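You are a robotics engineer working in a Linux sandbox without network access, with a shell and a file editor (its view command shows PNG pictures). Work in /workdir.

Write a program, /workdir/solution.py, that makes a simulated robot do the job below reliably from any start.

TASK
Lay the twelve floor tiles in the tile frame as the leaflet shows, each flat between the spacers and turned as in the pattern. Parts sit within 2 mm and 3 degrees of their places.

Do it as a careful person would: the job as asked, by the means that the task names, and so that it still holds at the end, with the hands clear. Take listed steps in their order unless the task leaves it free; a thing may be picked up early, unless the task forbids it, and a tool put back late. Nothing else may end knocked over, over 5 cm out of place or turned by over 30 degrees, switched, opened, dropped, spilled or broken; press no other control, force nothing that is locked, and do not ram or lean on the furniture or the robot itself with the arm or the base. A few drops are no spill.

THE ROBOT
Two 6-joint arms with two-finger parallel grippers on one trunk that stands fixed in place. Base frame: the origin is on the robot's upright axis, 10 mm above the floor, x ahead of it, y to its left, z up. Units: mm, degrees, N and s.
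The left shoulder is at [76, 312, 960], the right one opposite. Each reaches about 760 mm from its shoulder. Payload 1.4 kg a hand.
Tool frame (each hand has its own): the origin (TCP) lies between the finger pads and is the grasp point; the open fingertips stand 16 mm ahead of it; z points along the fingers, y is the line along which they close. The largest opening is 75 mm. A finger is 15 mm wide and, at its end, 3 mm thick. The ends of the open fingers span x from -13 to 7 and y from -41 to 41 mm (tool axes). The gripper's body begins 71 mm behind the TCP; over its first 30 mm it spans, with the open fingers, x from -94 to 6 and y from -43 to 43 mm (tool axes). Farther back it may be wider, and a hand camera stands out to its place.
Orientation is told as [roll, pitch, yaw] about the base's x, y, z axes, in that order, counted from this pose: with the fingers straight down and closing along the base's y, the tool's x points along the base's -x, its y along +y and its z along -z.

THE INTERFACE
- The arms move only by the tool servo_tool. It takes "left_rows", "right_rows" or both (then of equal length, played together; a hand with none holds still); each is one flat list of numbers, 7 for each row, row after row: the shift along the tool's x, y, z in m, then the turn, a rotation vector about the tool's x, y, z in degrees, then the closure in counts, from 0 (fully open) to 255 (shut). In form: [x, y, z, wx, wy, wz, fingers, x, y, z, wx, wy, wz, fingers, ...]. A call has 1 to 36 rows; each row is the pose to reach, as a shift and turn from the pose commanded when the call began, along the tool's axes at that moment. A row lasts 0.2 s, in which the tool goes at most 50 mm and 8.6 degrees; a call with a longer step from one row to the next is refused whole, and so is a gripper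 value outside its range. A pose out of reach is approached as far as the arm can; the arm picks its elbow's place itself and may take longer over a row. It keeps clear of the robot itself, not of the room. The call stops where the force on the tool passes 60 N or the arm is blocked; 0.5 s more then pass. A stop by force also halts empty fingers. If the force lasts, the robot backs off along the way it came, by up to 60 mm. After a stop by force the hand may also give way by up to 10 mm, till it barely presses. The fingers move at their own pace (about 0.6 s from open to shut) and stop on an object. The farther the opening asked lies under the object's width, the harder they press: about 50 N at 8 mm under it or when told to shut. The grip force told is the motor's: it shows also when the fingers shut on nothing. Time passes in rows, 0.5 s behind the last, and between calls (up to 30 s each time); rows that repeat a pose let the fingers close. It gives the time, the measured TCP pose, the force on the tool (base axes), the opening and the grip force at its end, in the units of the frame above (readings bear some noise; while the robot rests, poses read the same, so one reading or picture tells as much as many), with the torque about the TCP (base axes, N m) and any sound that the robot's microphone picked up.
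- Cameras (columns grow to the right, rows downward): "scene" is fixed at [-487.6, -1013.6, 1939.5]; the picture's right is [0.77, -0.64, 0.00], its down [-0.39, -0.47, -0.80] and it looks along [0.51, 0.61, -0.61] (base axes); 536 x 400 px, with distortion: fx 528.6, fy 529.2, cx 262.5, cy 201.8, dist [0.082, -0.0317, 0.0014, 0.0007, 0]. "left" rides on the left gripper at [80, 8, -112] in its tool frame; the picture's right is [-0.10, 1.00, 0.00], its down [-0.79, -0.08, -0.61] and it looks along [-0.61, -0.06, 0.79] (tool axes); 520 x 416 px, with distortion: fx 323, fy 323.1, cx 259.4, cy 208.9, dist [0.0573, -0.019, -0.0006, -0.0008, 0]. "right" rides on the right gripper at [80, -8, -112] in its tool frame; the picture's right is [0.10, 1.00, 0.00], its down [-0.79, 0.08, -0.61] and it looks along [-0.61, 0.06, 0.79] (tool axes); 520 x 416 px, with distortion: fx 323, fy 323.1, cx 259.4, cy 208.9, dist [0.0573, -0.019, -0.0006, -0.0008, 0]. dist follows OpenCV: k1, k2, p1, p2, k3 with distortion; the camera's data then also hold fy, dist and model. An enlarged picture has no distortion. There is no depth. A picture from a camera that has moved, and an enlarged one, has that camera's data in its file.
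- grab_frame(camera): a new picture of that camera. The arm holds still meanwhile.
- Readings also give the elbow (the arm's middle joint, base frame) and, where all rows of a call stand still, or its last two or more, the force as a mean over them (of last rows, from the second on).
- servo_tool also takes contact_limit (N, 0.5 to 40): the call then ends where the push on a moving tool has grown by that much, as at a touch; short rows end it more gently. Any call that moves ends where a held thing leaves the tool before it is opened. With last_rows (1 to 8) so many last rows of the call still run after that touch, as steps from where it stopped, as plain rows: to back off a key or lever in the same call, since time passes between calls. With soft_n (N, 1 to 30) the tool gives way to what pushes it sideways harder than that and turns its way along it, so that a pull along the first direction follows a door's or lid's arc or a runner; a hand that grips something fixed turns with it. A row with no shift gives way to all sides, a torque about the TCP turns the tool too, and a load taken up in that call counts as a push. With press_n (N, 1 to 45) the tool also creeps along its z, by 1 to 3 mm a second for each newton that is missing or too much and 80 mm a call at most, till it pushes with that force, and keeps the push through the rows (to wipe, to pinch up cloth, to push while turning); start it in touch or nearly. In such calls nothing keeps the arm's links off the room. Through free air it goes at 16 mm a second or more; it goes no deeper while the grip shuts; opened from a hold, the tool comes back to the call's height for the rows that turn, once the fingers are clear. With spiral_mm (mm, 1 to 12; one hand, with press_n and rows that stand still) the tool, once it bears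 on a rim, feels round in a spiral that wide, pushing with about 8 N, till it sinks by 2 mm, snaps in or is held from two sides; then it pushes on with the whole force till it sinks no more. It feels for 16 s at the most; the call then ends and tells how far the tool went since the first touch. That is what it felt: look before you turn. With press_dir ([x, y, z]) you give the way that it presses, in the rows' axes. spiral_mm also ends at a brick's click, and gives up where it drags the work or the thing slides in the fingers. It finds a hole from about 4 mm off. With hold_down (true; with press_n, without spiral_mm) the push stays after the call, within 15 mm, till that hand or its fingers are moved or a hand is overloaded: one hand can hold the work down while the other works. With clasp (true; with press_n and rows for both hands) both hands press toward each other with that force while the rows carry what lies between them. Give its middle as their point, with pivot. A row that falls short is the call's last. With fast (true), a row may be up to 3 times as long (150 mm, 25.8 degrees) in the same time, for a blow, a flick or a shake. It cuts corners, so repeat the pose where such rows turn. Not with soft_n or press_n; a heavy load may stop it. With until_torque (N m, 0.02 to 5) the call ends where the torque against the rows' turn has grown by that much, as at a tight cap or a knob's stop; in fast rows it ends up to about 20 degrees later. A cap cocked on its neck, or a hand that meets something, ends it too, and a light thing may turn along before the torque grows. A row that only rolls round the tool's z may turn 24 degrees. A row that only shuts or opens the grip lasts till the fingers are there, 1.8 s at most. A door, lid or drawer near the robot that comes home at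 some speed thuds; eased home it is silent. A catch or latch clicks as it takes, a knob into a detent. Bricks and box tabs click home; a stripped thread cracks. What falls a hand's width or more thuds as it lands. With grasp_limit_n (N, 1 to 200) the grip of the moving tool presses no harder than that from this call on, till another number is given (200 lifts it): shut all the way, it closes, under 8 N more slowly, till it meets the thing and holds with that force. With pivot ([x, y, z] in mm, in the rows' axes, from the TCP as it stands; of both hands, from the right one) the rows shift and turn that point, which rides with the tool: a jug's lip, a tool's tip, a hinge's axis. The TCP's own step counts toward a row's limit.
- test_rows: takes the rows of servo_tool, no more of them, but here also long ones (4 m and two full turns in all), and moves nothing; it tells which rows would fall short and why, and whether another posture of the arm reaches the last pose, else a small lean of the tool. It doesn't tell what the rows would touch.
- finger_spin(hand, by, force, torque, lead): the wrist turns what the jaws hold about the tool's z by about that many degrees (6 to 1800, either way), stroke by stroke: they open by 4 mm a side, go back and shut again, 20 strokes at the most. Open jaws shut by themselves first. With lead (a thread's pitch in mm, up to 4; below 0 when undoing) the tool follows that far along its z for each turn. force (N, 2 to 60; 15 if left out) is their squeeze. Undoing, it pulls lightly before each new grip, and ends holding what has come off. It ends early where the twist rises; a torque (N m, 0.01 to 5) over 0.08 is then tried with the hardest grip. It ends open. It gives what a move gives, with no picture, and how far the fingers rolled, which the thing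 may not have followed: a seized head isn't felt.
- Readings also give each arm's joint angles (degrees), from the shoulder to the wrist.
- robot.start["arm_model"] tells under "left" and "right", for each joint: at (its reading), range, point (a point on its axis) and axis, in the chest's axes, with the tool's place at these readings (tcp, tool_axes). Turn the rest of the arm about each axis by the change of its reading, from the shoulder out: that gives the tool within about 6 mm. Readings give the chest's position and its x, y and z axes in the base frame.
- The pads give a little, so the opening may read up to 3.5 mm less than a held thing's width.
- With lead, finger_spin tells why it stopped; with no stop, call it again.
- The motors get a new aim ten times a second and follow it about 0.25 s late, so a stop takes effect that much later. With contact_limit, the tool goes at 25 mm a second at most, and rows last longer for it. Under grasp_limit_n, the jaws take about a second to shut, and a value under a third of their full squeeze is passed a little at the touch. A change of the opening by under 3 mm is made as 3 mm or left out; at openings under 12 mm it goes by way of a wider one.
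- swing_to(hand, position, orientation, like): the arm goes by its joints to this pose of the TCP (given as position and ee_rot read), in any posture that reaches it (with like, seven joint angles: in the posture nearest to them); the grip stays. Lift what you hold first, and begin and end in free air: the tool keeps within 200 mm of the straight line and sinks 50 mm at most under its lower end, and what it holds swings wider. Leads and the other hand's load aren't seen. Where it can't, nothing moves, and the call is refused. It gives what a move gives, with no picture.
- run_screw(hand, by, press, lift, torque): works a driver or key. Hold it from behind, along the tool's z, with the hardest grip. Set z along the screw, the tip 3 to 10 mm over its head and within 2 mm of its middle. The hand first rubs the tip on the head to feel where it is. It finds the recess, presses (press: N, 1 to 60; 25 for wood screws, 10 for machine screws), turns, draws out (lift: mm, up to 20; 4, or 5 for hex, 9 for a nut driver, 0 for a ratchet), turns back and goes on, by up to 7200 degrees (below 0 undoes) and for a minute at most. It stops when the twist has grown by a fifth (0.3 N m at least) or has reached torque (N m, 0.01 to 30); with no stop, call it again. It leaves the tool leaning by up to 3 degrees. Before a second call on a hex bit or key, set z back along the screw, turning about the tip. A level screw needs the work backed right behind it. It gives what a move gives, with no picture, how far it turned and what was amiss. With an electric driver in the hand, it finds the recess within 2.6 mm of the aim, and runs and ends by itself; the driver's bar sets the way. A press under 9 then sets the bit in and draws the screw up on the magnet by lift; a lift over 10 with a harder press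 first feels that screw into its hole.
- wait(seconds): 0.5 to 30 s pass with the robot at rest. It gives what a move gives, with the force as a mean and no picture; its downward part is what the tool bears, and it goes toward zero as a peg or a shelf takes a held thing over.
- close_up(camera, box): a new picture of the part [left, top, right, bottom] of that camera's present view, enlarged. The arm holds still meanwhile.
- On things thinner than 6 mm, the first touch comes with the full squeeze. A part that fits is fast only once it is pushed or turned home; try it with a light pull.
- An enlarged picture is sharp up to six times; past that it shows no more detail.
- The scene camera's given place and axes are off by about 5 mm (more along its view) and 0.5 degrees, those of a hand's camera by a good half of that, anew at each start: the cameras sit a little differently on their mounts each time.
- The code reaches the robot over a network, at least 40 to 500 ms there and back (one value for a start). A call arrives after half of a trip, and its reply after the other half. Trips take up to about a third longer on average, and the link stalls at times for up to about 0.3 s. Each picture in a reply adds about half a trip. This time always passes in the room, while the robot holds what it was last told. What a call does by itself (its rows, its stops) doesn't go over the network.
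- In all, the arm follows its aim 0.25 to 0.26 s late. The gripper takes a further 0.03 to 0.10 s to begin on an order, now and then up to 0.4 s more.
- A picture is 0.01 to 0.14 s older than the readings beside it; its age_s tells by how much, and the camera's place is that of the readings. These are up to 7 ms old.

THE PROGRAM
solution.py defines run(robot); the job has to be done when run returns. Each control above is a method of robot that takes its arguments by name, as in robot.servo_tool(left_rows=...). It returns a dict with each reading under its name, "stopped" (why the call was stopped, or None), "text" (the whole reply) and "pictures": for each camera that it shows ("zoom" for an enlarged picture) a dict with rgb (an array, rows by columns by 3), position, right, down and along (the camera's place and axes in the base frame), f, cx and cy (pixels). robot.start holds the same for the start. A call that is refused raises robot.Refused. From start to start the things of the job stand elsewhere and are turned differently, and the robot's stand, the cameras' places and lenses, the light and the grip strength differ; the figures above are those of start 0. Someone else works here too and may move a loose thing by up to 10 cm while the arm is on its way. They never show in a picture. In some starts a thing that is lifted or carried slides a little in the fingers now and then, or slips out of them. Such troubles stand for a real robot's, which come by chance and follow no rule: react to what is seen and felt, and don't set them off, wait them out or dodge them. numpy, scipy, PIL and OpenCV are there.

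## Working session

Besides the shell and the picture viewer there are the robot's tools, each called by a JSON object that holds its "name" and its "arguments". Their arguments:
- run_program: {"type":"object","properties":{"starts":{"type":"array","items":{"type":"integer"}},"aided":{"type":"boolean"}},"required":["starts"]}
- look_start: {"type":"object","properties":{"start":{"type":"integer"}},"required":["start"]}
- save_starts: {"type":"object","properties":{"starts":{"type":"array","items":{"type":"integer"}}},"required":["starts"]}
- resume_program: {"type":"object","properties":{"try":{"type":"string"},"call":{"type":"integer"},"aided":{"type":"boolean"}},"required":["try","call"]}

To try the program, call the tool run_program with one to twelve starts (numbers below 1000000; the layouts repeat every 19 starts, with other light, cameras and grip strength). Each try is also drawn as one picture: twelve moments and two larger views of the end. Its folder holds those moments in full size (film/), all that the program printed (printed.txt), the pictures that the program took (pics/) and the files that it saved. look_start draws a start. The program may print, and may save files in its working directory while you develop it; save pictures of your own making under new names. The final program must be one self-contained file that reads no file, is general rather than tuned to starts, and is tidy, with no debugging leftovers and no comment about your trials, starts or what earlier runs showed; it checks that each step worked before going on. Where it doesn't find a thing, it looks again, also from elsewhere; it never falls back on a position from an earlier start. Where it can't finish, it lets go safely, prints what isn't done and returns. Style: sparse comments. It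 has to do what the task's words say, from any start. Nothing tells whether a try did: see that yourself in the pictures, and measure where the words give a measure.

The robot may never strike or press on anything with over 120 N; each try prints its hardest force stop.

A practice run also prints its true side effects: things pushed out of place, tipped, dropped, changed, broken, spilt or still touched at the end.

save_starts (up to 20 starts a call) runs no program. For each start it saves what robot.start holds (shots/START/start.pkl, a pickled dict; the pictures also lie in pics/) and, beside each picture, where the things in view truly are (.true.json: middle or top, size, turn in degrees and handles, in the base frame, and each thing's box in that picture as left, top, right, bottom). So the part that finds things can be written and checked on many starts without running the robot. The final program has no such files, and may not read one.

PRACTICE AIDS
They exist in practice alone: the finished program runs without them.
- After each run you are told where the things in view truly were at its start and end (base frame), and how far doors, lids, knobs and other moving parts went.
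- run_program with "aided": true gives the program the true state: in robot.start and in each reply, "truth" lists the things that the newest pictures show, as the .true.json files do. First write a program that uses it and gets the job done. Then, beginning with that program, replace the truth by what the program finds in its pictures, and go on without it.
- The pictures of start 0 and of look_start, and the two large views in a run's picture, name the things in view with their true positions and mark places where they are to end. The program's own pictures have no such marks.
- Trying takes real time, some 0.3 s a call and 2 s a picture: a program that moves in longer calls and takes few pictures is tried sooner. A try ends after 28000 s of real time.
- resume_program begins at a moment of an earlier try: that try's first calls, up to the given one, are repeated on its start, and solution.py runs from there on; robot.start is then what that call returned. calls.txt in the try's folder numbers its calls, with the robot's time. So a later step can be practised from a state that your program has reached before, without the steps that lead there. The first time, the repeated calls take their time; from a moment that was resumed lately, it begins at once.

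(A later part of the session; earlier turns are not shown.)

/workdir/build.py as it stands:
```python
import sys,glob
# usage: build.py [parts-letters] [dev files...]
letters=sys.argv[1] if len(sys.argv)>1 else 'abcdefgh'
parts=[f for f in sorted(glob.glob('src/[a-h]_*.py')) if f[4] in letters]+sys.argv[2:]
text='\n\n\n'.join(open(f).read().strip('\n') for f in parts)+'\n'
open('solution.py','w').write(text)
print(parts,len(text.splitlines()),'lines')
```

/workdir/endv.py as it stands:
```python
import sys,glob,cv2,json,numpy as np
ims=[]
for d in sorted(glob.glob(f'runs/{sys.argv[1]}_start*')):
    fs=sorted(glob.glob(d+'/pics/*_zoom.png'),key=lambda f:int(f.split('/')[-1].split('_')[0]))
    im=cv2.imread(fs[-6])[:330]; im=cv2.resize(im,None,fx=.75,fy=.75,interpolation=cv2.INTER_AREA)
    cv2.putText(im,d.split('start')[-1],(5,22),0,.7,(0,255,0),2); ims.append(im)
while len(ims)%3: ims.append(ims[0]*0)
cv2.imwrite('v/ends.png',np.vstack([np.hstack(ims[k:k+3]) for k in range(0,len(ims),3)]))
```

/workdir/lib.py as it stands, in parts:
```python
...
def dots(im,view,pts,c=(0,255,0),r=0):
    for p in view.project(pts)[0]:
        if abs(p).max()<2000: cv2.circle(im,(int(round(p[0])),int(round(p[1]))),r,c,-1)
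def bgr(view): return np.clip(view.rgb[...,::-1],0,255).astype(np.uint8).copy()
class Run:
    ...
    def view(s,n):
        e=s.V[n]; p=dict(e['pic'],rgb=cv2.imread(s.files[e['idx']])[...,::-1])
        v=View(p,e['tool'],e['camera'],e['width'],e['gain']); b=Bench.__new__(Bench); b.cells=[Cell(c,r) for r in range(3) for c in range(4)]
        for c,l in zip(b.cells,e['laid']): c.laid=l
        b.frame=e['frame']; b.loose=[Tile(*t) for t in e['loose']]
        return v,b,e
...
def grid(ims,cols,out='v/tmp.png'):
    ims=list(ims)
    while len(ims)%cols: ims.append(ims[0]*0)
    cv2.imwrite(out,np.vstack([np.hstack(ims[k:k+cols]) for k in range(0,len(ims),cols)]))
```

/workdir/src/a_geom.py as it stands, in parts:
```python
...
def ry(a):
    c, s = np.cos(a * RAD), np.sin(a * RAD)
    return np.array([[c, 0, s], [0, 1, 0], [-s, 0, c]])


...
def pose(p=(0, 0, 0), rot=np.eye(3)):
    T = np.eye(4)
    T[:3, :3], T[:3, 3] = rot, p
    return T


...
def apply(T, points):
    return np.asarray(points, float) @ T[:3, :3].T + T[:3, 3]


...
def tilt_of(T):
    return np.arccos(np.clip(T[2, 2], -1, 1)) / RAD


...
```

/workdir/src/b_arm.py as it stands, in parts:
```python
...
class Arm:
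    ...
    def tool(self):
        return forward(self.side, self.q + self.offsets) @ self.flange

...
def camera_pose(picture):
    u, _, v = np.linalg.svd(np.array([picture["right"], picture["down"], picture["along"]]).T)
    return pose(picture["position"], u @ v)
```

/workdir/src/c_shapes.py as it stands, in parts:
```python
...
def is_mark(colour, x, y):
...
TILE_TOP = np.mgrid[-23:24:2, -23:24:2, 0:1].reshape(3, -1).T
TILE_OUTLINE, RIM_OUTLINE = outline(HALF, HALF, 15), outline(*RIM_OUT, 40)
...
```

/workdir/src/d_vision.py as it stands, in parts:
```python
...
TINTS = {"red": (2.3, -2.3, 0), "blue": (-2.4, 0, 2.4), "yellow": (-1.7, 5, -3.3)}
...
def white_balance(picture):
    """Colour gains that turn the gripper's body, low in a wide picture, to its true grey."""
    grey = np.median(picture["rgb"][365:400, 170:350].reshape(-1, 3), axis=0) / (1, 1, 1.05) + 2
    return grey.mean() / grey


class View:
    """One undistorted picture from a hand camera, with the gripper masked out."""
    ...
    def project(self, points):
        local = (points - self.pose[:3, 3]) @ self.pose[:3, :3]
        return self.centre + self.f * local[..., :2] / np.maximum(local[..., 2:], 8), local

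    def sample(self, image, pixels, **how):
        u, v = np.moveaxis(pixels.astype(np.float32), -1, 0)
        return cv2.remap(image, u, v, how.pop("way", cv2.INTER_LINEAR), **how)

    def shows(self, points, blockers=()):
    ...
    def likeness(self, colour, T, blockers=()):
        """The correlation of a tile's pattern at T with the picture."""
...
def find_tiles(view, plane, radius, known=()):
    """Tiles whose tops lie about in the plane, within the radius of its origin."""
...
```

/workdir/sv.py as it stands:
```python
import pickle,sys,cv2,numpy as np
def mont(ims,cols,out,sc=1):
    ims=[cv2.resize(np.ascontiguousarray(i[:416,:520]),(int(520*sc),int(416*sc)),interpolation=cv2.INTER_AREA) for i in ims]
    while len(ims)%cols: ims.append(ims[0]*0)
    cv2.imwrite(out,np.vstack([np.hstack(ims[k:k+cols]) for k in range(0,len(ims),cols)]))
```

{"name": "run_program", "arguments": {"starts": [57,58,59,60,61,62,63,64,65,66,67,68]}}

```text
start 57: the program ran to its end; ended at 1703 s after 848 calls; force stops 0; side effects: none; picture: runs/036_start57/film.png
truly, at the start (base frame, mm): tile frame middle [469.0, 175.0, 741.0], turned -96.0 degrees; red corner tile middle [530.0, -109.0, 750.0], turned -1.0 degrees; blue border tile middle [430.0, 487.0, 750.0], turned -89.0 degrees; blue border tile middle [531.0, -191.0, 750.0], turned -177.0 degrees; red corner tile middle [428.0, 569.0, 750.0], turned 0.0 degrees; blue border tile middle [432.0, 405.0, 750.0], turned -88.0 degrees; yellow centre tile middle [532.0, -273.0, 750.0], turned -1.0 degrees; yellow centre tile middle [512.0, 489.0, 750.0], turned 1.0 degrees; blue border tile middle [448.0, -110.0, 750.0], turned 93.0 degrees; red corner tile middle [464.0, -277.0, 750.0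], turned 168.0 degrees; blue border tile middle [510.0, 571.0, 750.0], turned -178.0 degrees; blue border tile middle [449.0, -192.0, 750.0], turned -1.0 degrees; red corner tile middle [514.0, 407.0, 750.0], turned 1.0 degrees; second tile board middle [490.0, -192.0, 736.0], turned -89.0 degrees
truly, at the end (base frame, mm): tile frame middle [470.0, 177.0, 741.0], turned -95.0 degrees; red corner tile middle [409.0, 102.0, 753.0], turned 85.0 degrees; blue border tile middle [526.0, 198.0, 753.0], turned -95.0 degrees; blue border tile middle [419.0, 209.0, 753.0], turned 85.0 degrees; red corner tile middle [531.0, 251.0, 753.0], turned -95.0 degrees; blue border tile middle [520.0, 146.0, 753.0], turned -96.0 degrees; yellow centre tile middle [468.0, 150.0, 753.0], turned 85.0 degrees; yellow centre tile middle [473.0, 204.0, 753.0], turned -95.0 degrees; blue border tile middle [463.0, 97.0, 753.0], turned 175.0 degrees; red corner tile middle [424.0, 262.0, 753.0], turned -5.0 degrees; blue border tile middle [477.0, 257.0, 753.0], turned -5.0 degrees; blue border tile middle [414.0, 155.0, 753.0], turned 85.0 degrees; red corner tile middle [516.0, 93.0, 753.0], turned 175.0 degrees; first tile board middle [471.0, 488.0, 736.0], turned -89.0 degrees; second tile board middle [490.0, -192.0, 736.0], turned -89.0 degrees
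All twelve tiles are laid.

start 58: the program ran to its end; ended at 1722 s after 889 calls; force stops 0; side effects: none; picture: runs/036_start58/film.png
truly, at the start (base frame, mm): tile frame middle [489.0, 54.0, 756.0], turned 172.0 degrees; red corner tile middle [578.0, -144.0, 766.0], turned -89.0 degrees; blue border tile middle [427.0, 400.0, 766.0], turned 104.0 degrees; blue border tile middle [575.0, -245.0, 766.0], turned -178.0 degrees; red corner tile middle [409.0, 486.0, 766.0], turned 2.0 degrees; blue border tile middle [419.0, 322.0, 766.0], turned -86.0 degrees; yellow centre tile middle [587.0, -331.0, 766.0], turned -125.0 degrees; yellow centre tile middle [496.0, 409.0, 766.0], turned 3.0 degrees; blue border tile middle [493.0, -162.0, 766.0], turned 92.0 degrees; red corner tile middle [492.0, -326.0, 766.0], turned -91.0 degrees; blue border tile middle [488.0, 508.0, 766.0], turned -61.0 degrees; blue border tile middle [493.0, -244.0, 766.0], turned -2.0 degrees; red corner tile middle [501.0, 327.0, 766.0], turned 3.0 degrees; first tile board middle [455.0, 406.0, 752.0], turned -87.0 degrees; green plug middle [401.0, 767.0, 765.0], turned -109.0 degrees
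truly, at the end (base frame, mm): tile frame middle [490.0, 55.0, 756.0], turned 173.0 degrees; red corner tile middle [404.0, 12.0, 769.0], turned 83.0 degrees; blue border tile middle [472.0, 111.0, 769.0], turned -8.0 degrees; blue border tile middle [510.0, -2.0, 769.0], turned 173.0 degrees; red corner tile middle [577.0, 98.0, 769.0], turned -97.0 degrees; blue border tile middle [523.0, 103.0, 769.0], turned -7.0 degrees; yellow centre tile middle [465.0, 58.0, 769.0], turned -7.0 degrees; yellow centre tile middle [517.0, 52.0, 769.0], turned 173.0 degrees; blue border tile middle [457.0, 5.0, 769.0], turned 172.0 degrees; red corner tile middle [562.0, -9.0, 769.0], turned 173.0 degrees; blue border tile middle [570.0, 45.0, 769.0], turned -97.0 degrees; blue border tile middle [411.0, 66.0, 769.0], turned 83.0 degrees; red corner tile middle [418.0, 118.0, 769.0], turned -7.0 degrees; first tile board middle [455.0, 406.0, 752.0], turned -87.0 degrees; green plug middle [401.0, 767.0, 765.0], turned -109.0 degrees; second tile board middle [534.0, -244.0, 752.0], turned -90.0 degrees
Setback: the fingers do not get round the tile.
All twelve tiles are laid.

start 59: the program ran to its end; ended at 2319 s after 1131 calls; force stops 0; side effects: none; picture: runs/036_start59/film.png
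truly, at the start (base frame, mm): tile frame middle [505.0, 116.0, 753.0], turned -88.0 degrees; red corner tile middle [481.0, -178.0, 763.0], turned -9.0 degrees; blue border tile middle [459.0, 436.0, 763.0], turned -98.0 degrees; blue border tile middle [471.0, -260.0, 763.0], turned 175.0 degrees; red corner tile middle [471.0, 518.0, 763.0], turned -9.0 degrees; blue border tile middle [462.0, 338.0, 763.0], turned -6.0 degrees; yellow centre tile middle [482.0, -334.0, 763.0], turned 157.0 degrees; yellow centre tile middle [540.0, 424.0, 763.0], turned -8.0 degrees; blue border tile middle [399.0, -169.0, 763.0], turned 85.0 degrees; red corner tile middle [381.0, -332.0, 763.0], turned -98.0 degrees; blue border tile middle [552.0, 506.0, 763.0], turned 173.0 degrees; blue border tile middle [390.0, -251.0, 763.0], turned -9.0 degrees; red corner tile middle [528.0, 343.0, 763.0], turned -8.0 degrees; second tile board middle [431.0, -255.0, 749.0], turned -97.0 degrees; first tile board middle [500.0, 430.0, 749.0], turned -98.0 degrees
truly, at the end (base frame, mm): tile frame middle [505.0, 116.0, 753.0], turned -88.0 degrees; blue border tile middle [559.0, 90.0, 766.0], turned -88.0 degrees; blue border tile middle [451.0, 141.0, 766.0], turned 92.0 degrees; red corner tile middle [449.0, 194.0, 766.0], turned 2.0 degrees; blue border tile middle [558.0, 145.0, 766.0], turned -88.0 degrees; yellow centre tile middle [504.0, 142.0, 766.0], turned -88.0 degrees; yellow centre tile middle [506.0, 90.0, 766.0], turned 92.0 degrees; blue border tile middle [503.0, 196.0, 766.0], turned 2.0 degrees; blue border tile middle [508.0, 36.0, 766.0], turned -178.0 degrees; blue border tile middle [452.0, 87.0, 766.0], turned 92.0 degrees; red corner tile middle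 [556.0, 197.0, 766.0], turned -88.0 degrees; first tile board middle [500.0, 430.0, 749.0], turned -98.0 degrees; second tile board middle [431.0, -255.0, 749.0], turned -97.0 degrees
All twelve tiles are laid.

start 60: the program ran to its end; ended at 1580 s after 868 calls; force stops 0; side effects: none; picture: runs/036_start60/film.png
truly, at the start (base frame, mm): tile frame middle [530.0, 36.0, 758.0], turned -77.0 degrees; red corner tile middle [534.0, -228.0, 768.0], turned -7.0 degrees; blue border tile middle [464.0, 356.0, 768.0], turned -90.0 degrees; blue border tile middle [527.0, -310.0, 768.0], turned 177.0 degrees; red corner tile middle [464.0, 438.0, 768.0], turned -1.0 degrees; blue border tile middle [465.0, 274.0, 768.0], turned -89.0 degrees; yellow centre tile middle [521.0, -392.0, 768.0], turned -7.0 degrees; yellow centre tile middle [546.0, 357.0, 768.0], turned 0.0 degrees; blue border tile middle [452.0, -222.0, 768.0], turned 87.0 degrees; red corner tile middle [439.0, -385.0, 768.0], turned -96.0 degrees; blue border tile middle [546.0, 439.0, 768.0], turned -179.0 degrees; blue border tile middle [445.0, -304.0, 768.0], turned -7.0 degrees; red corner tile middle [547.0, 275.0, 768.0], turned 0.0 degrees; second tile board middle [486.0, -307.0, 754.0], turned -95.0 degrees; first tile board middle [505.0, 357.0, 754.0], turned -90.0 degrees; green plug middle [508.0, 725.0, 766.0], turned 37.0 degrees
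truly, at the end (base frame, mm): tile frame middle [531.0, 34.0, 758.0], turned -77.0 degrees; red corner tile middle [497.0, -55.0, 771.0], turned 103.0 degrees; blue border tile middle [577.0, 72.0, 771.0], turned -77.0 degrees; blue border tile middle [485.0, -4.0, 771.0], turned 103.0 degrees; red corner tile middle [461.0, 101.0, 771.0], turned 13.0 degrees; blue border tile middle [513.0, 112.0, 771.0], turned 13.0 degrees; yellow centre tile middle [538.0, 8.0, 771.0], turned 103.0 degrees; yellow centre tile middle [526.0, 60.0, 771.0], turned -77.0 degrees; blue border tile middle [549.0, -44.0, 771.0], turned -167.0 degrees; red corner tile middle [601.0, -31.0, 771.0], turned -167.0 degrees; blue border tile middle [473.0, 47.0, 771.0], turned 103.0 degrees; blue border tile middle [589.0, 20.0, 771.0], turned -77.0 degrees; red corner tile middle [565.0, 125.0, 771.0], turned -77.0 degrees; second tile board middle [486.0, -307.0, 754.0], turned -95.0 degrees; first tile board middle [505.0, 357.0, 754.0], turned -90.0 degrees; green plug middle [508.0, 725.0, 766.0], turned 37.0 degrees
All twelve tiles are laid.

start 61: the program ran to its end; ended at 2102 s after 1051 calls; force stops 0; side effects: none; picture: runs/036_start61/film.png
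truly, at the start (base frame, mm): tile frame middle [463.0, 204.0, 751.0], turned 171.0 degrees; red corner tile middle [501.0, -78.0, 761.0], turned -3.0 degrees; blue border tile middle [379.0, 523.0, 761.0], turned -90.0 degrees; blue border tile middle [490.0, -157.0, 761.0], turned -64.0 degrees; red corner tile middle [379.0, 605.0, 761.0], turned -1.0 degrees; blue border tile middle [374.0, 406.0, 761.0], turned -94.0 degrees; yellow centre tile middle [499.0, -242.0, 761.0], turned -3.0 degrees; yellow centre tile middle [456.0, 532.0, 761.0], turned -67.0 degrees; blue border tile middle [419.0, -77.0, 761.0], turned 91.0 degrees; red corner tile middle [412.0, -264.0, 761.0], turned 85.0 degrees; blue border tile middle [461.0, 604.0, 761.0], turned -179.0 degrees; blue border tile middle [418.0, -159.0, 761.0], turned -3.0 degrees; red corner tile middle [478.0, 429.0, 761.0], turned 149.0 degrees; first tile board middle [420.0, 523.0, 747.0], turned -90.0 degrees; second tile board middle [459.0, -160.0, 747.0], turned -91.0 degrees
truly, at the end (base frame, mm): tile frame middle [463.0, 204.0, 751.0], turned 171.0 degrees; red corner tile middle [376.0, 164.0, 764.0], turned 81.0 degrees; blue border tile middle [446.0, 260.0, 764.0], turned -9.0 degrees; blue border tile middle [482.0, 148.0, 764.0], turned 171.0 degrees; red corner tile middle [392.0, 268.0, 764.0], turned -9.0 degrees; blue border tile middle [499.0, 252.0, 764.0], turned -9.0 degrees; yellow centre tile middle [438.0, 208.0, 764.0], turned -9.0 degrees; yellow centre tile middle [490.0, 200.0, 764.0], turned 171.0 degrees; blue border tile middle [384.0, 217.0, 764.0], turned 81.0 degrees; red corner tile middle [534.0, 139.0, 764.0], turned 171.0 degrees; blue border tile middle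 [543.0, 192.0, 764.0], turned -99.0 degrees; blue border tile middle [430.0, 156.0, 764.0], turned 171.0 degrees; red corner tile middle [551.0, 244.0, 764.0], turned -99.0 degrees; first tile board middle [420.0, 523.0, 747.0], turned -90.0 degrees; second tile board middle [459.0, -160.0, 747.0], turned -91.0 degrees
Setback: the tile does not go into its cell.
All twelve tiles are laid.

start 62: the program ran to its end; ended at 1294 s after 713 calls; force stops 0; side effects: none; picture: runs/036_start62/film.png
truly, at the start (base frame, mm): tile frame middle [487.0, 77.0, 742.0], turned -62.0 degrees; red corner tile middle [480.0, -168.0, 752.0], turned 0.0 degrees; blue border tile middle [413.0, 428.0, 752.0], turned 48.0 degrees; blue border tile middle [482.0, -250.0, 752.0], turned -176.0 degrees; red corner tile middle [430.0, 516.0, 752.0], turned -5.0 degrees; blue border tile middle [412.0, 329.0, 752.0], turned -22.0 degrees; yellow centre tile middle [484.0, -332.0, 752.0], turned 0.0 degrees; yellow centre tile middle [506.0, 429.0, 752.0], turned -4.0 degrees; blue border tile middle [382.0, -174.0, 752.0], turned -4.0 degrees; red corner tile middle [402.0, -334.0, 752.0], turned -89.0 degrees; blue border tile middle [494.0, 529.0, 752.0], turned -3.0 degrees; blue border tile middle [400.0, -252.0, 752.0], turned 0.0 degrees; red corner tile middle [501.0, 347.0, 752.0], turned -4.0 degrees; second tile board middle [441.0, -251.0, 738.0], turned -88.0 degrees; first tile board middle [465.0, 431.0, 738.0], turned -94.0 degrees
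truly, at the end (base frame, mm): tile frame middle [487.0, 76.0, 742.0], turned -62.0 degrees; red corner tile middle [402.0, 123.0, 755.0], turned 28.0 degrees; blue border tile middle [450.0, 147.0, 755.0], turned 28.0 degrees; blue border tile middle [525.0, 6.0, 755.0], turned -152.0 degrees; red corner tile middle [498.0, 172.0, 755.0], turned -62.0 degrees; blue border tile middle [522.0, 125.0, 755.0], turned -62.0 degrees; yellow centre tile middle [475.0, 100.0, 755.0], turned -62.0 degrees; yellow centre tile middle [500.0, 53.0, 755.0], turned 118.0 degrees; blue border tile middle [452.0, 27.0, 755.0], turned 118.0 degrees; red corner tile middle [477.0, -20.0, 755.0], turned 118.0 degrees; blue border tile middle [547.0, 77.0, 755.0], turned -62.0 degrees; blue border tile middle [429.0, 75.0, 755.0], turned 118.0 degrees; red corner tile middle [571.0, 31.0, 755.0], turned -152.0 degrees; first tile board middle [465.0, 431.0, 738.0], turned -94.0 degrees; second tile board middle [441.0, -251.0, 738.0], turned -88.0 degrees
All twelve tiles are laid.

start 63: the program ran to its end; ended at 1957 s after 980 calls; force stops 0; side effects: none; picture: runs/036_start63/film.png
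truly, at the start (base frame, mm): tile frame middle [559.0, 44.0, 751.0], turned 91.0 degrees; red corner tile middle [579.0, -300.0, 760.0], turned 156.0 degrees; blue border tile middle [534.0, 342.0, 760.0], turned 161.0 degrees; blue border tile middle [545.0, -378.0, 760.0], turned 167.0 degrees; red corner tile middle [521.0, 425.0, 760.0], turned 25.0 degrees; blue border tile middle [511.0, 243.0, 760.0], turned -94.0 degrees; yellow centre tile middle [523.0, -457.0, 760.0], turned -17.0 degrees; yellow centre tile middle [600.0, 318.0, 760.0], turned -5.0 degrees; blue border tile middle [488.0, -277.0, 760.0], turned 77.0 degrees; red corner tile middle [444.0, -435.0, 760.0], turned -106.0 degrees; blue border tile middle [607.0, 399.0, 760.0], turned 176.0 degrees; blue border tile middle [466.0, -356.0, 760.0], turned -17.0 degrees; red corner tile middle [593.0, 236.0, 760.0], turned -5.0 degrees; second tile board middle [505.0, -367.0, 746.0], turned -105.0 degrees; first tile board middle [559.0, 321.0, 746.0], turned -95.0 degrees
truly, at the end (base frame, mm): tile frame middle [559.0, 44.0, 751.0], turned 91.0 degrees; red corner tile middle [615.0, -35.0, 763.0], turned -179.0 degrees; blue border tile middle [562.0, -37.0, 763.0], turned -179.0 degrees; blue border tile middle [613.0, 71.0, 763.0], turned -89.0 degrees; red corner tile middle [611.0, 125.0, 763.0], turned -89.0 degrees; blue border tile middle [613.0, 18.0, 763.0], turned -89.0 degrees; yellow centre tile middle [561.0, 18.0, 763.0], turned 91.0 degrees; yellow centre tile middle [558.0, 70.0, 763.0], turned -89.0 degrees; blue border tile middle [505.0, 68.0, 763.0], turned 91.0 degrees; red corner tile middle [507.0, -37.0, 763.0], turned 91.0 degrees; blue border tile middle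 [507.0, 15.0, 763.0], turned 91.0 degrees; blue border tile middle [558.0, 123.0, 763.0], turned 1.0 degrees; red corner tile middle [504.0, 123.0, 763.0], turned 1.0 degrees; second tile board middle [505.0, -367.0, 746.0], turned -105.0 degrees; first tile board middle [559.0, 321.0, 746.0], turned -95.0 degrees
Setback: the fingers do not get round the tile.
All twelve tiles are laid.

start 64: the program ran to its end; ended at 1742 s after 777 calls; force stops 0; side effects: none; picture: runs/036_start64/film.png
truly, at the start (base frame, mm): tile frame middle [500.0, 33.0, 751.0], turned 41.0 degrees; red corner tile middle [570.0, -254.0, 760.0], turned -35.0 degrees; blue border tile middle [447.0, 398.0, 760.0], turned -91.0 degrees; blue border tile middle [526.0, -323.0, 760.0], turned 149.0 degrees; red corner tile middle [449.0, 480.0, 760.0], turned -2.0 degrees; blue border tile middle [445.0, 316.0, 760.0], turned -90.0 degrees; yellow centre tile middle [481.0, -392.0, 760.0], turned -35.0 degrees; yellow centre tile middle [529.0, 396.0, 760.0], turned -1.0 degrees; blue border tile middle [501.0, -209.0, 760.0], turned 59.0 degrees; red corner tile middle [416.0, -365.0, 760.0], turned -29.0 degrees; blue border tile middle [531.0, 478.0, 760.0], turned 180.0 degrees; blue border tile middle [457.0, -278.0, 760.0], turned -35.0 degrees; red corner tile middle [539.0, 319.0, 760.0], turned -29.0 degrees; first tile board middle [488.0, 397.0, 746.0], turned -91.0 degrees; second tile board middle [491.0, -301.0, 746.0], turned -123.0 degrees
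truly, at the end (base frame, mm): tile frame middle [500.0, 33.0, 751.0], turned 41.0 degrees; red corner tile middle [475.0, -60.0, 763.0], turned 131.0 degrees; blue border tile middle [516.0, -24.0, 763.0], turned -139.0 degrees; blue border tile middle [556.0, 11.0, 763.0], turned -139.0 degrees; red corner tile middle [595.0, 45.0, 763.0], turned -139.0 degrees; blue border tile middle [560.0, 86.0, 763.0], turned -49.0 degrees; yellow centre tile middle [480.0, 16.0, 763.0], turned 41.0 degrees; yellow centre tile middle [520.0, 50.0, 763.0], turned -139.0 degrees; blue border tile middle [484.0, 91.0, 763.0], turned 41.0 degrees; red corner tile middle [406.0, 20.0, 763.0], turned 41.0 degrees; blue border tile middle [528.0, 474.0, 760.0], turned 170.0 degrees; blue border tile middle [441.0, -19.0, 763.0], turned 132.0 degrees; red corner tile middle [524.0, 125.0, 763.0], turned -48.0 degrees; first tile board middle [488.0, 397.0, 746.0], turned -91.0 degrees; second tile board middle [491.0, -301.0, 746.0], turned -123.0 degrees; green plug middle [462.0, 775.0, 759.0], turned -160.0 degrees
Setback: right arm: stopped in row 8 (right hand): the held thing left the tool; the commanded pose is now the measured one.
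Setback: left arm: stopped in row 7 (left hand): the held thing left the tool; the commanded pose is now the measured one.
Not laid, or not seen to be seated: blue tile in row 3, column 2

start 65: the program ran to its end; ended at 1522 s after 727 calls; force stops 0; side effects: none; picture: runs/036_start65/film.png
truly, at the start (base frame, mm): tile frame middle [519.0, 44.0, 747.0], turned -95.0 degrees; red corner tile middle [522.0, -182.0, 756.0], turned 3.0 degrees; blue border tile middle [446.0, 398.0, 756.0], turned -89.0 degrees; blue border tile middle [529.0, -264.0, 756.0], turned -173.0 degrees; red corner tile middle [445.0, 480.0, 756.0], turned 0.0 degrees; blue border tile middle [447.0, 316.0, 756.0], turned -88.0 degrees; yellow centre tile middle [535.0, -345.0, 756.0], turned 3.0 degrees; yellow centre tile middle [528.0, 413.0, 756.0], turned 91.0 degrees; blue border tile middle [441.0, -188.0, 756.0], turned 97.0 degrees; red corner tile middle [454.0, -352.0, 756.0], turned -86.0 degrees; blue border tile middle [527.0, 481.0, 756.0], turned -178.0 degrees; blue border tile middle [447.0, -270.0, 756.0], turned 3.0 degrees; red corner tile middle [529.0, 317.0, 756.0], turned 1.0 degrees; second tile board middle [488.0, -267.0, 742.0], turned -85.0 degrees; first tile board middle [487.0, 399.0, 742.0], turned -89.0 degrees
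truly, at the end (base frame, mm): tile frame middle [519.0, 44.0, 747.0], turned -95.0 degrees; red corner tile middle [458.0, -30.0, 759.0], turned 85.0 degrees; blue border tile middle [575.0, 66.0, 759.0], turned -95.0 degrees; blue border tile middle [463.0, 22.0, 759.0], turned 85.0 degrees; red corner tile middle [580.0, 119.0, 759.0], turned -95.0 degrees; blue border tile middle [570.0, 13.0, 759.0], turned -95.0 degrees; yellow centre tile middle [516.0, 18.0, 759.0], turned 85.0 degrees; yellow centre tile middle [522.0, 71.0, 759.0], turned -95.0 degrees; blue border tile middle [512.0, -36.0, 759.0], turned 175.0 degrees; red corner tile middle [564.0, -41.0, 759.0], turned 175.0 degrees; blue border tile middle [527.0, 124.0, 759.0], turned -5.0 degrees; blue border tile middle [468.0, 76.0, 759.0], turned 85.0 degrees; red corner tile middle [472.0, 127.0, 759.0], turned -5.0 degrees; first tile board middle [487.0, 399.0, 742.0], turned -89.0 degrees; second tile board middle [488.0, -267.0, 742.0], turned -85.0 degrees; green plug middle [447.0, 784.0, 755.0], turned 140.0 degrees
All twelve tiles are laid.

start 66: the program ran to its end; ended at 1368 s after 764 calls; force stops 0; side effects: none; picture: runs/036_start66/film.png
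truly, at the start (base frame, mm): tile frame middle [486.0, 54.0, 754.0], turned -94.0 degrees; red corner tile middle [483.0, -166.0, 763.0], turned -8.0 degrees; blue border tile middle [458.0, 402.0, 763.0], turned -96.0 degrees; blue border tile middle [474.0, -248.0, 763.0], turned 176.0 degrees; red corner tile middle [466.0, 484.0, 763.0], turned -7.0 degrees; blue border tile middle [449.0, 320.0, 763.0], turned -95.0 degrees; yellow centre tile middle [465.0, -329.0, 763.0], turned -8.0 degrees; yellow centre tile middle [539.0, 394.0, 763.0], turned -6.0 degrees; blue border tile middle [402.0, -157.0, 763.0], turned 86.0 degrees; red corner tile middle [384.0, -320.0, 763.0], turned -97.0 degrees; blue border tile middle [558.0, 467.0, 763.0], turned -56.0 degrees; blue border tile middle [393.0, -239.0, 763.0], turned -8.0 degrees; red corner tile middle [530.0, 325.0, 763.0], turned -7.0 degrees; second tile board middle [433.0, -243.0, 749.0], turned -96.0 degrees; first tile board middle [498.0, 398.0, 749.0], turned -96.0 degrees
truly, at the end (base frame, mm): tile frame middle [486.0, 54.0, 754.0], turned -94.0 degrees; red corner tile middle [427.0, -22.0, 766.0], turned 86.0 degrees; blue border tile middle [492.0, 134.0, 766.0], turned -5.0 degrees; blue border tile middle [431.0, 31.0, 766.0], turned 86.0 degrees; red corner tile middle [439.0, 138.0, 766.0], turned -4.0 degrees; blue border tile middle [542.0, 77.0, 766.0], turned -94.0 degrees; yellow centre tile middle [484.0, 27.0, 766.0], turned 86.0 degrees; yellow centre tile middle [488.0, 81.0, 766.0], turned -94.0 degrees; blue border tile middle [481.0, -26.0, 766.0], turned 176.0 degrees; red corner tile middle [534.0, -30.0, 766.0], turned 176.0 degrees; blue border tile middle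 [537.0, 25.0, 766.0], turned -94.0 degrees; blue border tile middle [436.0, 85.0, 766.0], turned 86.0 degrees; red corner tile middle [546.0, 130.0, 766.0], turned -94.0 degrees; first tile board middle [498.0, 398.0, 749.0], turned -96.0 degrees; second tile board middle [433.0, -243.0, 749.0], turned -96.0 degrees
Setback: right arm: stopped in row 12 (right hand): the held thing left the tool; the commanded pose is now the measured one.
All twelve tiles are laid.

start 67: the program ran to its end; ended at 1851 s after 1037 calls; force stops 0; side effects: none; picture: runs/036_start67/film.png
truly, at the start (base frame, mm): tile frame middle [509.0, 154.0, 757.0], turned 16.0 degrees; red corner tile middle [550.0, -104.0, 767.0], turned -6.0 degrees; blue border tile middle [471.0, 513.0, 767.0], turned -91.0 degrees; blue border tile middle [545.0, -186.0, 767.0], turned 178.0 degrees; red corner tile middle [459.0, 592.0, 767.0], turned -177.0 degrees; blue border tile middle [469.0, 431.0, 767.0], turned -90.0 degrees; yellow centre tile middle [540.0, -267.0, 767.0], turned -6.0 degrees; yellow centre tile middle [553.0, 511.0, 767.0], turned -1.0 degrees; blue border tile middle [468.0, -99.0, 767.0], turned 88.0 degrees; red corner tile middle [458.0, -262.0, 767.0], turned -95.0 degrees; blue border tile middle [554.0, 593.0, 767.0], turned 180.0 degrees; blue border tile middle [463.0, -181.0, 767.0], turned -6.0 degrees; red corner tile middle [551.0, 429.0, 767.0], turned -1.0 degrees; first tile board middle [512.0, 512.0, 753.0], turned -91.0 degrees; second tile board middle [504.0, -183.0, 753.0], turned -94.0 degrees
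truly, at the end (base frame, mm): tile frame middle [509.0, 153.0, 757.0], turned 16.0 degrees; red corner tile middle [417.0, 183.0, 770.0], turned 16.0 degrees; blue border tile middle [468.0, 198.0, 770.0], turned 16.0 degrees; blue border tile middle [497.0, 95.0, 770.0], turned -164.0 degrees; red corner tile middle [600.0, 124.0, 770.0], turned -164.0 degrees; blue border tile middle [550.0, 109.0, 770.0], turned -164.0 degrees; yellow centre tile middle [484.0, 146.0, 770.0], turned 16.0 degrees; yellow centre tile middle [535.0, 161.0, 770.0], turned -164.0 degrees; blue border tile middle [586.0, 176.0, 770.0], turned -74.0 degrees; red corner tile middle [571.0, 227.0, 770.0], turned -74.0 degrees; blue border tile middle [432.0, 131.0, 770.0], turned 106.0 degrees; blue border tile middle [519.0, 212.0, 770.0], turned 16.0 degrees; red corner tile middle [446.0, 80.0, 770.0], turned 106.0 degrees; first tile board middle [512.0, 512.0, 753.0], turned -91.0 degrees; second tile board middle [504.0, -183.0, 753.0], turned -94.0 degrees
Setback: left arm: stopped in row 7 (left hand): the held thing left the tool; the commanded pose is now the measured one.
Setback: the fingers do not get round the tile.
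All twelve tiles are laid.

start 68: the program ran to its end; ended at 1583 s after 769 calls; force stops 0; side effects: none; picture: runs/036_start68/film.png
truly, at the start (base frame, mm): tile frame middle [461.0, 85.0, 748.0], turned -90.0 degrees; red corner tile middle [469.0, -186.0, 758.0], turned -3.0 degrees; blue border tile middle [449.0, 396.0, 758.0], turned -98.0 degrees; blue border tile middle [468.0, -268.0, 758.0], turned -179.0 degrees; red corner tile middle [460.0, 478.0, 758.0], turned -9.0 degrees; blue border tile middle [438.0, 315.0, 758.0], turned -97.0 degrees; yellow centre tile middle [470.0, -368.0, 758.0], turned 159.0 degrees; yellow centre tile middle [530.0, 385.0, 758.0], turned -8.0 degrees; blue border tile middle [393.0, -168.0, 758.0], turned 43.0 degrees; red corner tile middle [385.0, -349.0, 758.0], turned -92.0 degrees; blue border tile middle [541.0, 467.0, 758.0], turned 173.0 degrees; blue border tile middle [386.0, -267.0, 758.0], turned -3.0 degrees; red corner tile middle [519.0, 304.0, 758.0], turned -8.0 degrees; second tile board middle [427.0, -268.0, 744.0], turned -91.0 degrees; first tile board middle [489.0, 391.0, 744.0], turned -98.0 degrees
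truly, at the end (base frame, mm): tile frame middle [461.0, 85.0, 748.0], turned -90.0 degrees; red corner tile middle [407.0, 6.0, 761.0], turned 90.0 degrees; blue border tile middle [515.0, 112.0, 761.0], turned -90.0 degrees; blue border tile middle [409.0, 112.0, 761.0], turned 90.0 degrees; red corner tile middle [408.0, 166.0, 761.0], turned 0.0 degrees; blue border tile middle [514.0, 59.0, 761.0], turned -91.0 degrees; yellow centre tile middle [461.0, 111.0, 761.0], turned -90.0 degrees; yellow centre tile middle [462.0, 60.0, 761.0], turned 90.0 degrees; blue border tile middle [461.0, 165.0, 761.0], turned 0.0 degrees; red corner tile middle [514.0, 5.0, 761.0], turned 180.0 degrees; blue border tile middle [461.0, 5.0, 761.0], turned 180.0 degrees; blue border tile middle [408.0, 59.0, 761.0], turned 90.0 degrees; red corner tile middle [516.0, 165.0, 761.0], turned -90.0 degrees; first tile board middle [489.0, 391.0, 744.0], turned -98.0 degrees; second tile board middle [427.0, -268.0, 744.0], turned -91.0 degrees
Setback: left arm: stopped in row 7 (left hand): the held thing left the tool; the commanded pose is now the measured one.
All twelve tiles are laid.
```

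```bash
cd /workdir; awk '{printf "%s", (NR%50==1?"\n"$1" "$2" ":"") ($4=="servo_tool"?"s":$4=="swing_to"?"W":"c")}' runs/036_start64/calls.txt; echo; tail -22 runs/036_start64/calls.txt | tr '\n' ';'; awk '{if($2-t>12)print p" -> "$0; t=$2;p=$0}' runs/036_start64/calls.txt; python3 endv.py 036
```

```text
1 1.0 WWssWssWscscscsWscscscssWscscscssWssWscscscssWssWc
51 115.1 ssWssWcssWcssWcsWcssWssWcsWcssWcsWcsWcsWcsWcsWcsWs
101 248.0 sWcsWcsWcsWssWcssWcssssccssssWccsssssccsssccsccssc
151 362.0 csssssWccssWssWcsssssccssccssssWccsssccssssssccssc
201 471.9 csccsssssWccssWsWcsssccssssWccssccssssssssssccsccs
251 582.1 ssssWccssWssWcsssccssWsssssWcsWcsssssccsssssWccssc
301 694.0 cssssccssccssccssssssWccssWssWcsssccssccssssWccssc
351 802.1 cssssssssssccssssssssssccssssccsssssccssssccssccss
401 923.4 ssccsccsccsssssWccssWcsssccssssWccssccssssccsccssc
451 1026.1 csssssWccssWssWcsssccssssWccssccsccssccsssssWccssW
501 1131.2 cssssccsssssWccssccssccsccssssssWccssWsWcssssssscc
551 1244.3 sssWccssccsssssccssssssssccssccsssssWccssWcsssssss
601 1367.3 ccsssWssssssWssWcsWcsssssccssssWccsssccsssccssssss
651 1487.0 ssssccssccssccsssssWccssWcsssssccssssWccsssccsssss
701 1598.9 sccssssssssccssccssccssssssWccsWccsWccsWccsWccsWcc
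751 1697.1 sWccsWccsWccsWccsWccsWccssW
756 1704.6 s swing_to;757 1705.1 s close_up;758 1706.0 s close_up;759 1709.5 s servo_tool;760 1710.7 s swing_to;761 1711.3 s close_up;762 1712.2 s close_up;763 1716.3 s servo_tool;764 1717.6 s swing_to;765 1718.1 s close_up;766 1718.9 s close_up;767 1722.8 s servo_tool;768 1724.0 s swing_to;769 1724.5 s close_up;770 1725.4 s close_up;771 1729.0 s servo_tool;772 1730.2 s swing_to;773 1730.7 s close_up;774 1731.6 s close_up;775 1737.6 s servo_tool;776 1740.5 s servo_tool;777 1741.8 s swing_to;
```

View /workdir/v/ends.png

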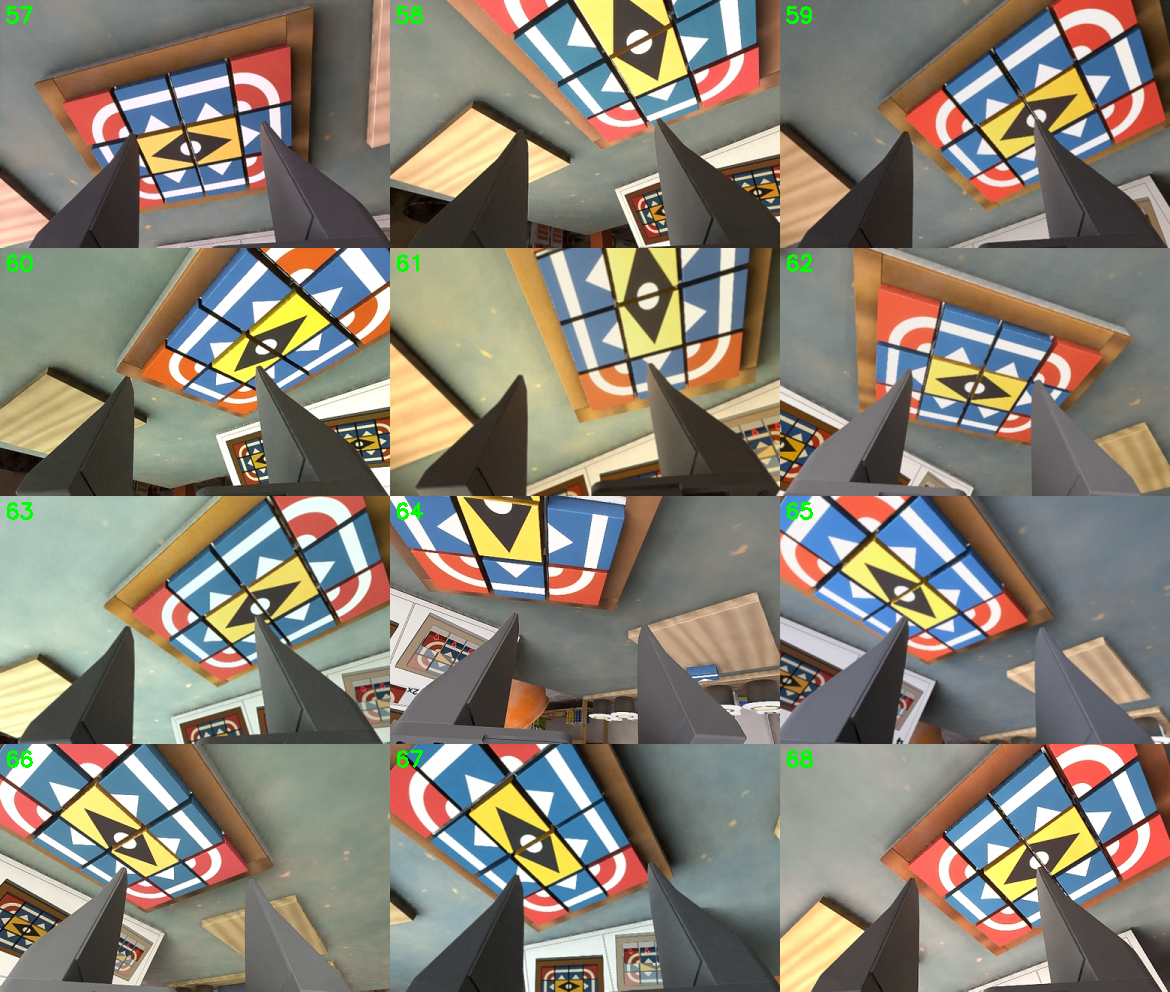

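```bash
cd /workdir; cat > ph.py <<'E'
from lib import *
for d in sorted(glob.glob('runs/03[45]_start*')+glob.glob('runs/023_start*')):
    try: V=pickle.load(open(d+'/log.pkl','rb'))['views']
    except Exception: continue
    for c,T,*_ in V[-1]['loose']:
        k=next(i for i,v in enumerate(V) if any(np.allclose(t[1],T) for t in v['loose']))
        print(d[5:],'left over',c,T[:3,3].round(),'dz',round(T[2,3]-V[-1]['frame'][2,3]),'tilt',round(tilt_of(T)),'first after view',V[k-1]['n'])
E
python3 ph.py; grep -h -B3 "hover None" runs/03[45]_start*/trace.txt | grep -E "^\[ *[0-9]+\] +(pick|drag)" | tr -s ' ' | cut -c1-80
```

```text
023_start32 left over blue [627.00 734.00 776.00] dz 13 tilt 22 first after view 73
034_start2 left over blue [538.00  86.00 788.00] dz 22 tilt 5 first after view 1089
035_start17 left over blue [411.00  -4.00 756.00] dz -6 tilt 4 first after view 1015
[ 759] drag blue<[692.96 120.80 764.44] y-6.7 t7.8> 0.73
[ 142] pick blue<[494.12 529.51 759.71] y-94.4 t0.5> 0.97 (L, 1, 22) 8.00
[ 299] pick blue<[337.74 1.66 756.35] y44.8 t0.4> 0.00 (L, 2, 33) 4.50
[ 280] pick blue<[498.26 98.90 770.84] y40.0 t13.6> 0.79 (L, 0, 16) 8.00
[ 188] pick blue<[448.04 316.94 760.36] y-178.9 t0.5> 0.96 (L, 2, 33) 4.50
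[ 515] pick red<[552.78 70.20 790.12] y91.7 t3.7> 0.85 (L, 3, 28) 8.00
[ 262] pick blue<[411.66 419.92 770.19] y-172.3 t0.9> 0.98 (L, 3, 0) 8.00
[ 298] pick blue<[424.86 257.51 764.14] y-95.7 t0.6> 0.98 (L, 2, 28) 4.50
[ 482] pick yellow<[ 510.57 -316.28 765.43] y-15.0 t4.0> 0.88 (R, 1, 0) 8.00
```

```bash
cd /workdir; cat > ph2.py <<'E'
from lib import *
ims=[]
for d,p in (('023_start32',(627,734)),('034_start2',(538,86)),('035_start17',(411,-4)),('034_start0',(693,121)),('034_start7',(498,99))):
    R=Run(d); ns=sorted(R.V)
    k,t=next((i,t) for i,n in enumerate(ns) for t in R.V[n]['loose'] if t[0]=='blue' and norm(t[1][:2,3]-p)<1.5)
    v=R.view(ns[k-1])[0]; T=t[1]
    px=v.project(apply(T,TILE_TOP))[0]; rgb=v.sample(v.rgb,px[None])[0]; m=is_mark('blue',*TILE_TOP.T[:2]); c=np.median(rgb[~m],axis=0)
    print(d,ns[k-1],'like',round(v.likeness('blue',T),2),'ground',c,'tint',c@TINTS['blue']/(c.max()+4))
    im=bgr(v); dots(im,v,apply(T,TILE_OUTLINE),r=1); ims.append(cv2.resize(im,(420,336)))
grid(ims,3)
E
python3 ph2.py
```

```text
023_start32 73 like 0.89 ground [101.16 103.12  96.19] tint -0.11134598981335492
034_start2 1089 like 0.95 ground [ 79.54 130.02 176.63] tint 1.2900255401884164
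035_start17 1015 like 0.97 ground [ 67.18 108.06 151.78] tint 1.30338691850089
034_start0 76 like 0.93 ground [44.55 65.85 85.99] tint 1.105078727499888
034_start7 273 like 0.8 ground [174.92 172.27 168.12] tint -0.09116664730706207
```

View /workdir/v/tmp.png

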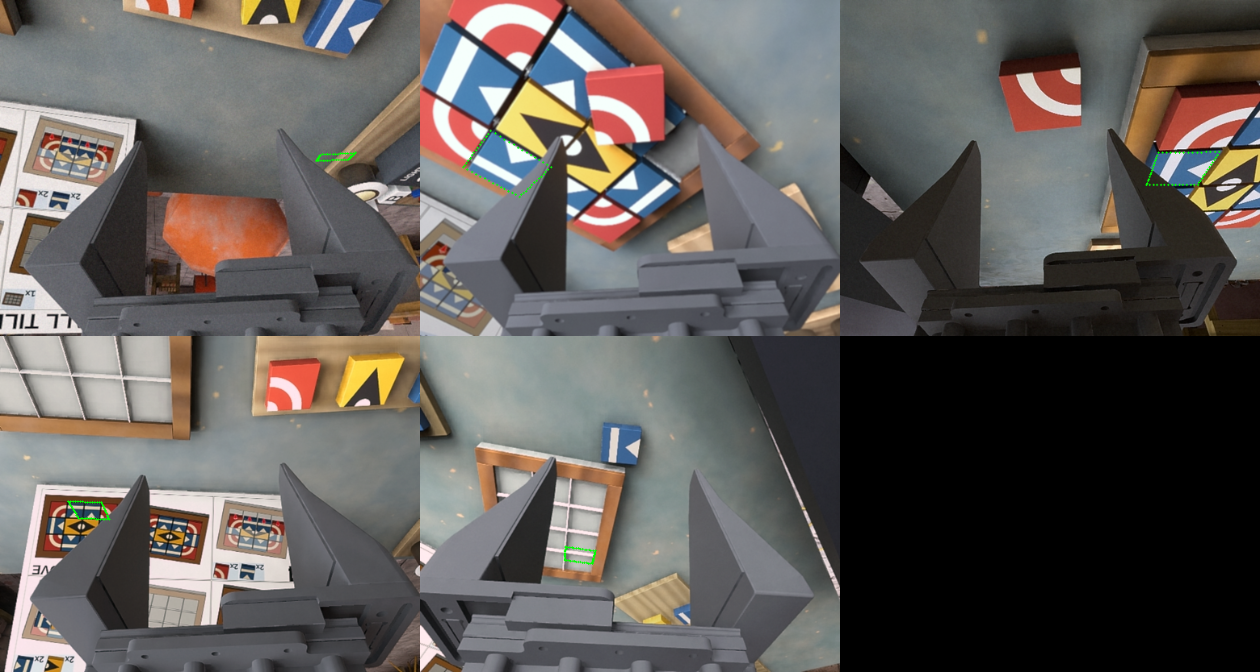

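```bash
cd /workdir; cat > ph3.py <<'E'
from lib import *
R0=Run('035_start17'); cams={e['arm']:e['camera'] for e in R0.V.values()}
def views(d,lo,hi):
    d='runs/'+d; fs=sorted(glob.glob(d+'/pics/*_zoom.png'),key=lambda f:int(f.split('/')[-1].split('_')[0]))
    cs=[int(l.split()[0]) for l in open(d+'/calls.txt') if 'close_up' in l]
    for n,f in zip(cs,fs):
        j=json.load(open(f[:-3]+'json'))
        if lo<=n<=hi and j['f']<360 and n+1 not in cs:
            p=dict(j,rgb=cv2.imread(f)[...,::-1]); C=camera_pose(p)
            cam=min(cams.values(),key=lambda c:abs((C@inv(c))[2,1]))
            yield n,View(p,C@inv(cam),cam,75,white_balance(p))
if __name__=='__main__':
  ims=[]
  for n,v in views(sys.argv[1],int(sys.argv[2]),int(sys.argv[3])):
    d=v.tool[:3,:3]@ry(-24)[:,2]
    for level in (765,772,780):
      plane=pose(v.pose[:3,3]+d*(level-v.pose[2,3])/d[2])
      for t in find_tiles(v,plane,230):
        rgb=v.sample(v.rgb,v.project(apply(t.pose,TILE_TOP))[0][None])[0]; c=np.median(rgb[~is_mark(t.colour,*TILE_TOP.T[:2])&v.shows(apply(t.pose,TILE_TOP))],axis=0); tint=c@TINTS[t.colour]/(c.max()+4)
        if tint<0.7 or t.pose[0,3]>630 or abs(t.pose[1,3])>560: print(n,level,t.colour,t.pose[:3,3].round(),round(t.match,2),'tint %.2f'%tint)
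E
python3 ph3.py 036_start64 75 610; for s in 59 61; do awk '{printf "%s", (NR%100==1?"\n"$1" ":"") ($4=="servo_tool"?"s":$4=="swing_to"?"W":"c")}' runs/036_start$s/calls.txt; done
```

```text
103 765 yellow [ 502.00 -387.00  769.00] 0.93 tint 0.44
103 772 yellow [ 499.00 -385.00  773.00] 0.85 tint 0.45
103 780 yellow [ 499.00 -385.00  774.00] 0.85 tint 0.45
106 765 yellow [ 486.00 -395.00  766.00] 0.87 tint 0.46
106 772 yellow [ 482.00 -395.00  773.00] 0.89 tint 0.46
106 780 yellow [ 481.00 -395.00  775.00] 0.88 tint 0.46
109 765 yellow [ 487.00 -401.00  770.00] 0.97 tint 0.62
109 772 yellow [ 487.00 -401.00  771.00] 0.97 tint 0.62
109 780 yellow [ 486.00 -401.00  772.00] 0.97 tint 0.62
166 765 yellow [ 486.00 -398.00  771.00] 0.97 tint 0.40
166 772 yellow [ 486.00 -398.00  771.00] 0.97 tint 0.40
166 780 yellow [ 486.00 -397.00  772.00] 0.97 tint 0.40
279 765 yellow [ 486.00 -393.00  767.00] 0.87 tint 0.45
279 772 yellow [ 483.00 -392.00  772.00] 0.87 tint 0.46
279 780 yellow [ 481.00 -392.00  774.00] 0.87 tint 0.46

1 WWssWssWscscscsWscscscssWscscscssWssWscscscsWscscscssWscscscssWssWcssWssWcssWcssWcssWcssWssWcsWcssWc
101 sWcsWcsWcsWcsWcsWssWcsWcsWssWcssWssWcssssssccsssssWccsssssccssssssssssccsssssssccsssccsssssWccssWsWc
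201 ssssssssccssssWccsssccsssssccsccsccsssssWccssWcsssccssssWccssccssccssssssssssccssccsccsssssWccsWcsss
301 ssssccssssWccssssccssssssccsssccssccssccssssssccssssccssssssssccsccssssssWccssWcsWcsssssccssssWccsss
401 ssssccssssssssssccssssssssssccssssccsccsccsssssWccssWcsssssssssccsssssWccssccsssssccssssssssssccssss
501 sssccsccsssssWccssWssWcssssccssssWccssssssssWssWcssWssWcssWssWcsssssssssssccsssWccssssccsssssssccsss
601 ccssccssssssWccssWcsssssssssssssccsssssWccssccssssssssssccssssssssccsssccsssssssccssssssssccsssccsss
701 ccsccssssssWccssWssWcssssccsccssssccssssWccssssssccssssssssssccsssssssssccsccsccsssssWccsWcssssccsss
801 sWccsssssccssssssssssccsssccssssssssssccssssssssssccsssssssccssccssssssssssccsssssssccssssssssssccss
901 ssssssssccssssssssccsssccsccsssssssssccsccsssssWccssWcssssssccsssssWccssssccssssssssssccssssssssccss
1001 ccsssssWccssWssWcssssssssccsccssssWccsssccsssssccsssccssccssccssssccsccssssssWccsWccsWccsWccsWccsWcc
1101 sWccsWccsWccsWccsWccsWccsWccssW
1 WWssWssWscscscsWscscscsWssWscscscssWssWcsWcssWssWcssWcssWcssWssWcsWcssWcsWcsWcsWcsWcsWcsWssWcsWcsWss
101 WcssWcssssccssssWccssccsssssccsccssssssWccssWcsssccssssWccssccsccsccsssssWccssWcsssccssssWccssccsscc
201 sccssssssWccssWcsssssccssssWccssccsccsssssssccssccsccsssssWccssWcssssssccsssssWccssccsssssccssssssss
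301 ccssssssssssccssssssccsssssccssccsssssccsccssssssWccssWcssssssccsccssssWccssccssssssssccsccssssssWcc
401 ssWssWcssssccssssWccssssssssWssWcssWssWcssWssWcssssccssssWccssssccsssssccssssccsccssssssWccsWccssWcs
501 ssssssccssssWccssccssccsccsssccssccssccssccssccssccsccssssssWccssWssWcsssccsssccsssWccssssssssssWssW
601 cssWcssssccssssWccssccsssssssccssccssssssWccssWssWcssssssssccssssWccssssssssWssWcssWssWcssWssWcsssss
701 ccssssWccsssccsssccssssssssssccsccsccssssssWccssWcssssssccsccsssssWccssccssssssssssccsssccsssccssccs
801 sccsssssssccsssccssccssccssssssccssssssccssssssssssccsssccssccssssccsssccsssccsssssWccssssssssWcssWc
901 sssssccsccsssssWccssssccssssccsccssssssWccssWssWcssssssccsccssssWccsssssccsssssssssccsccsssssWccssWs
1001 sWccsWccsWccsWccsWccsWccsWccsWccsWccsWccsWccsWccssW
```

```bash
cd /workdir; python3 build.py abcdefg dev/trace.py
```

```text
['src/a_geom.py', 'src/b_arm.py', 'src/c_shapes.py', 'src/d_vision.py', 'src/e_bench.py', 'src/f_plan.py', 'src/g_job.py', 'dev/trace.py'] 1658 lines
```

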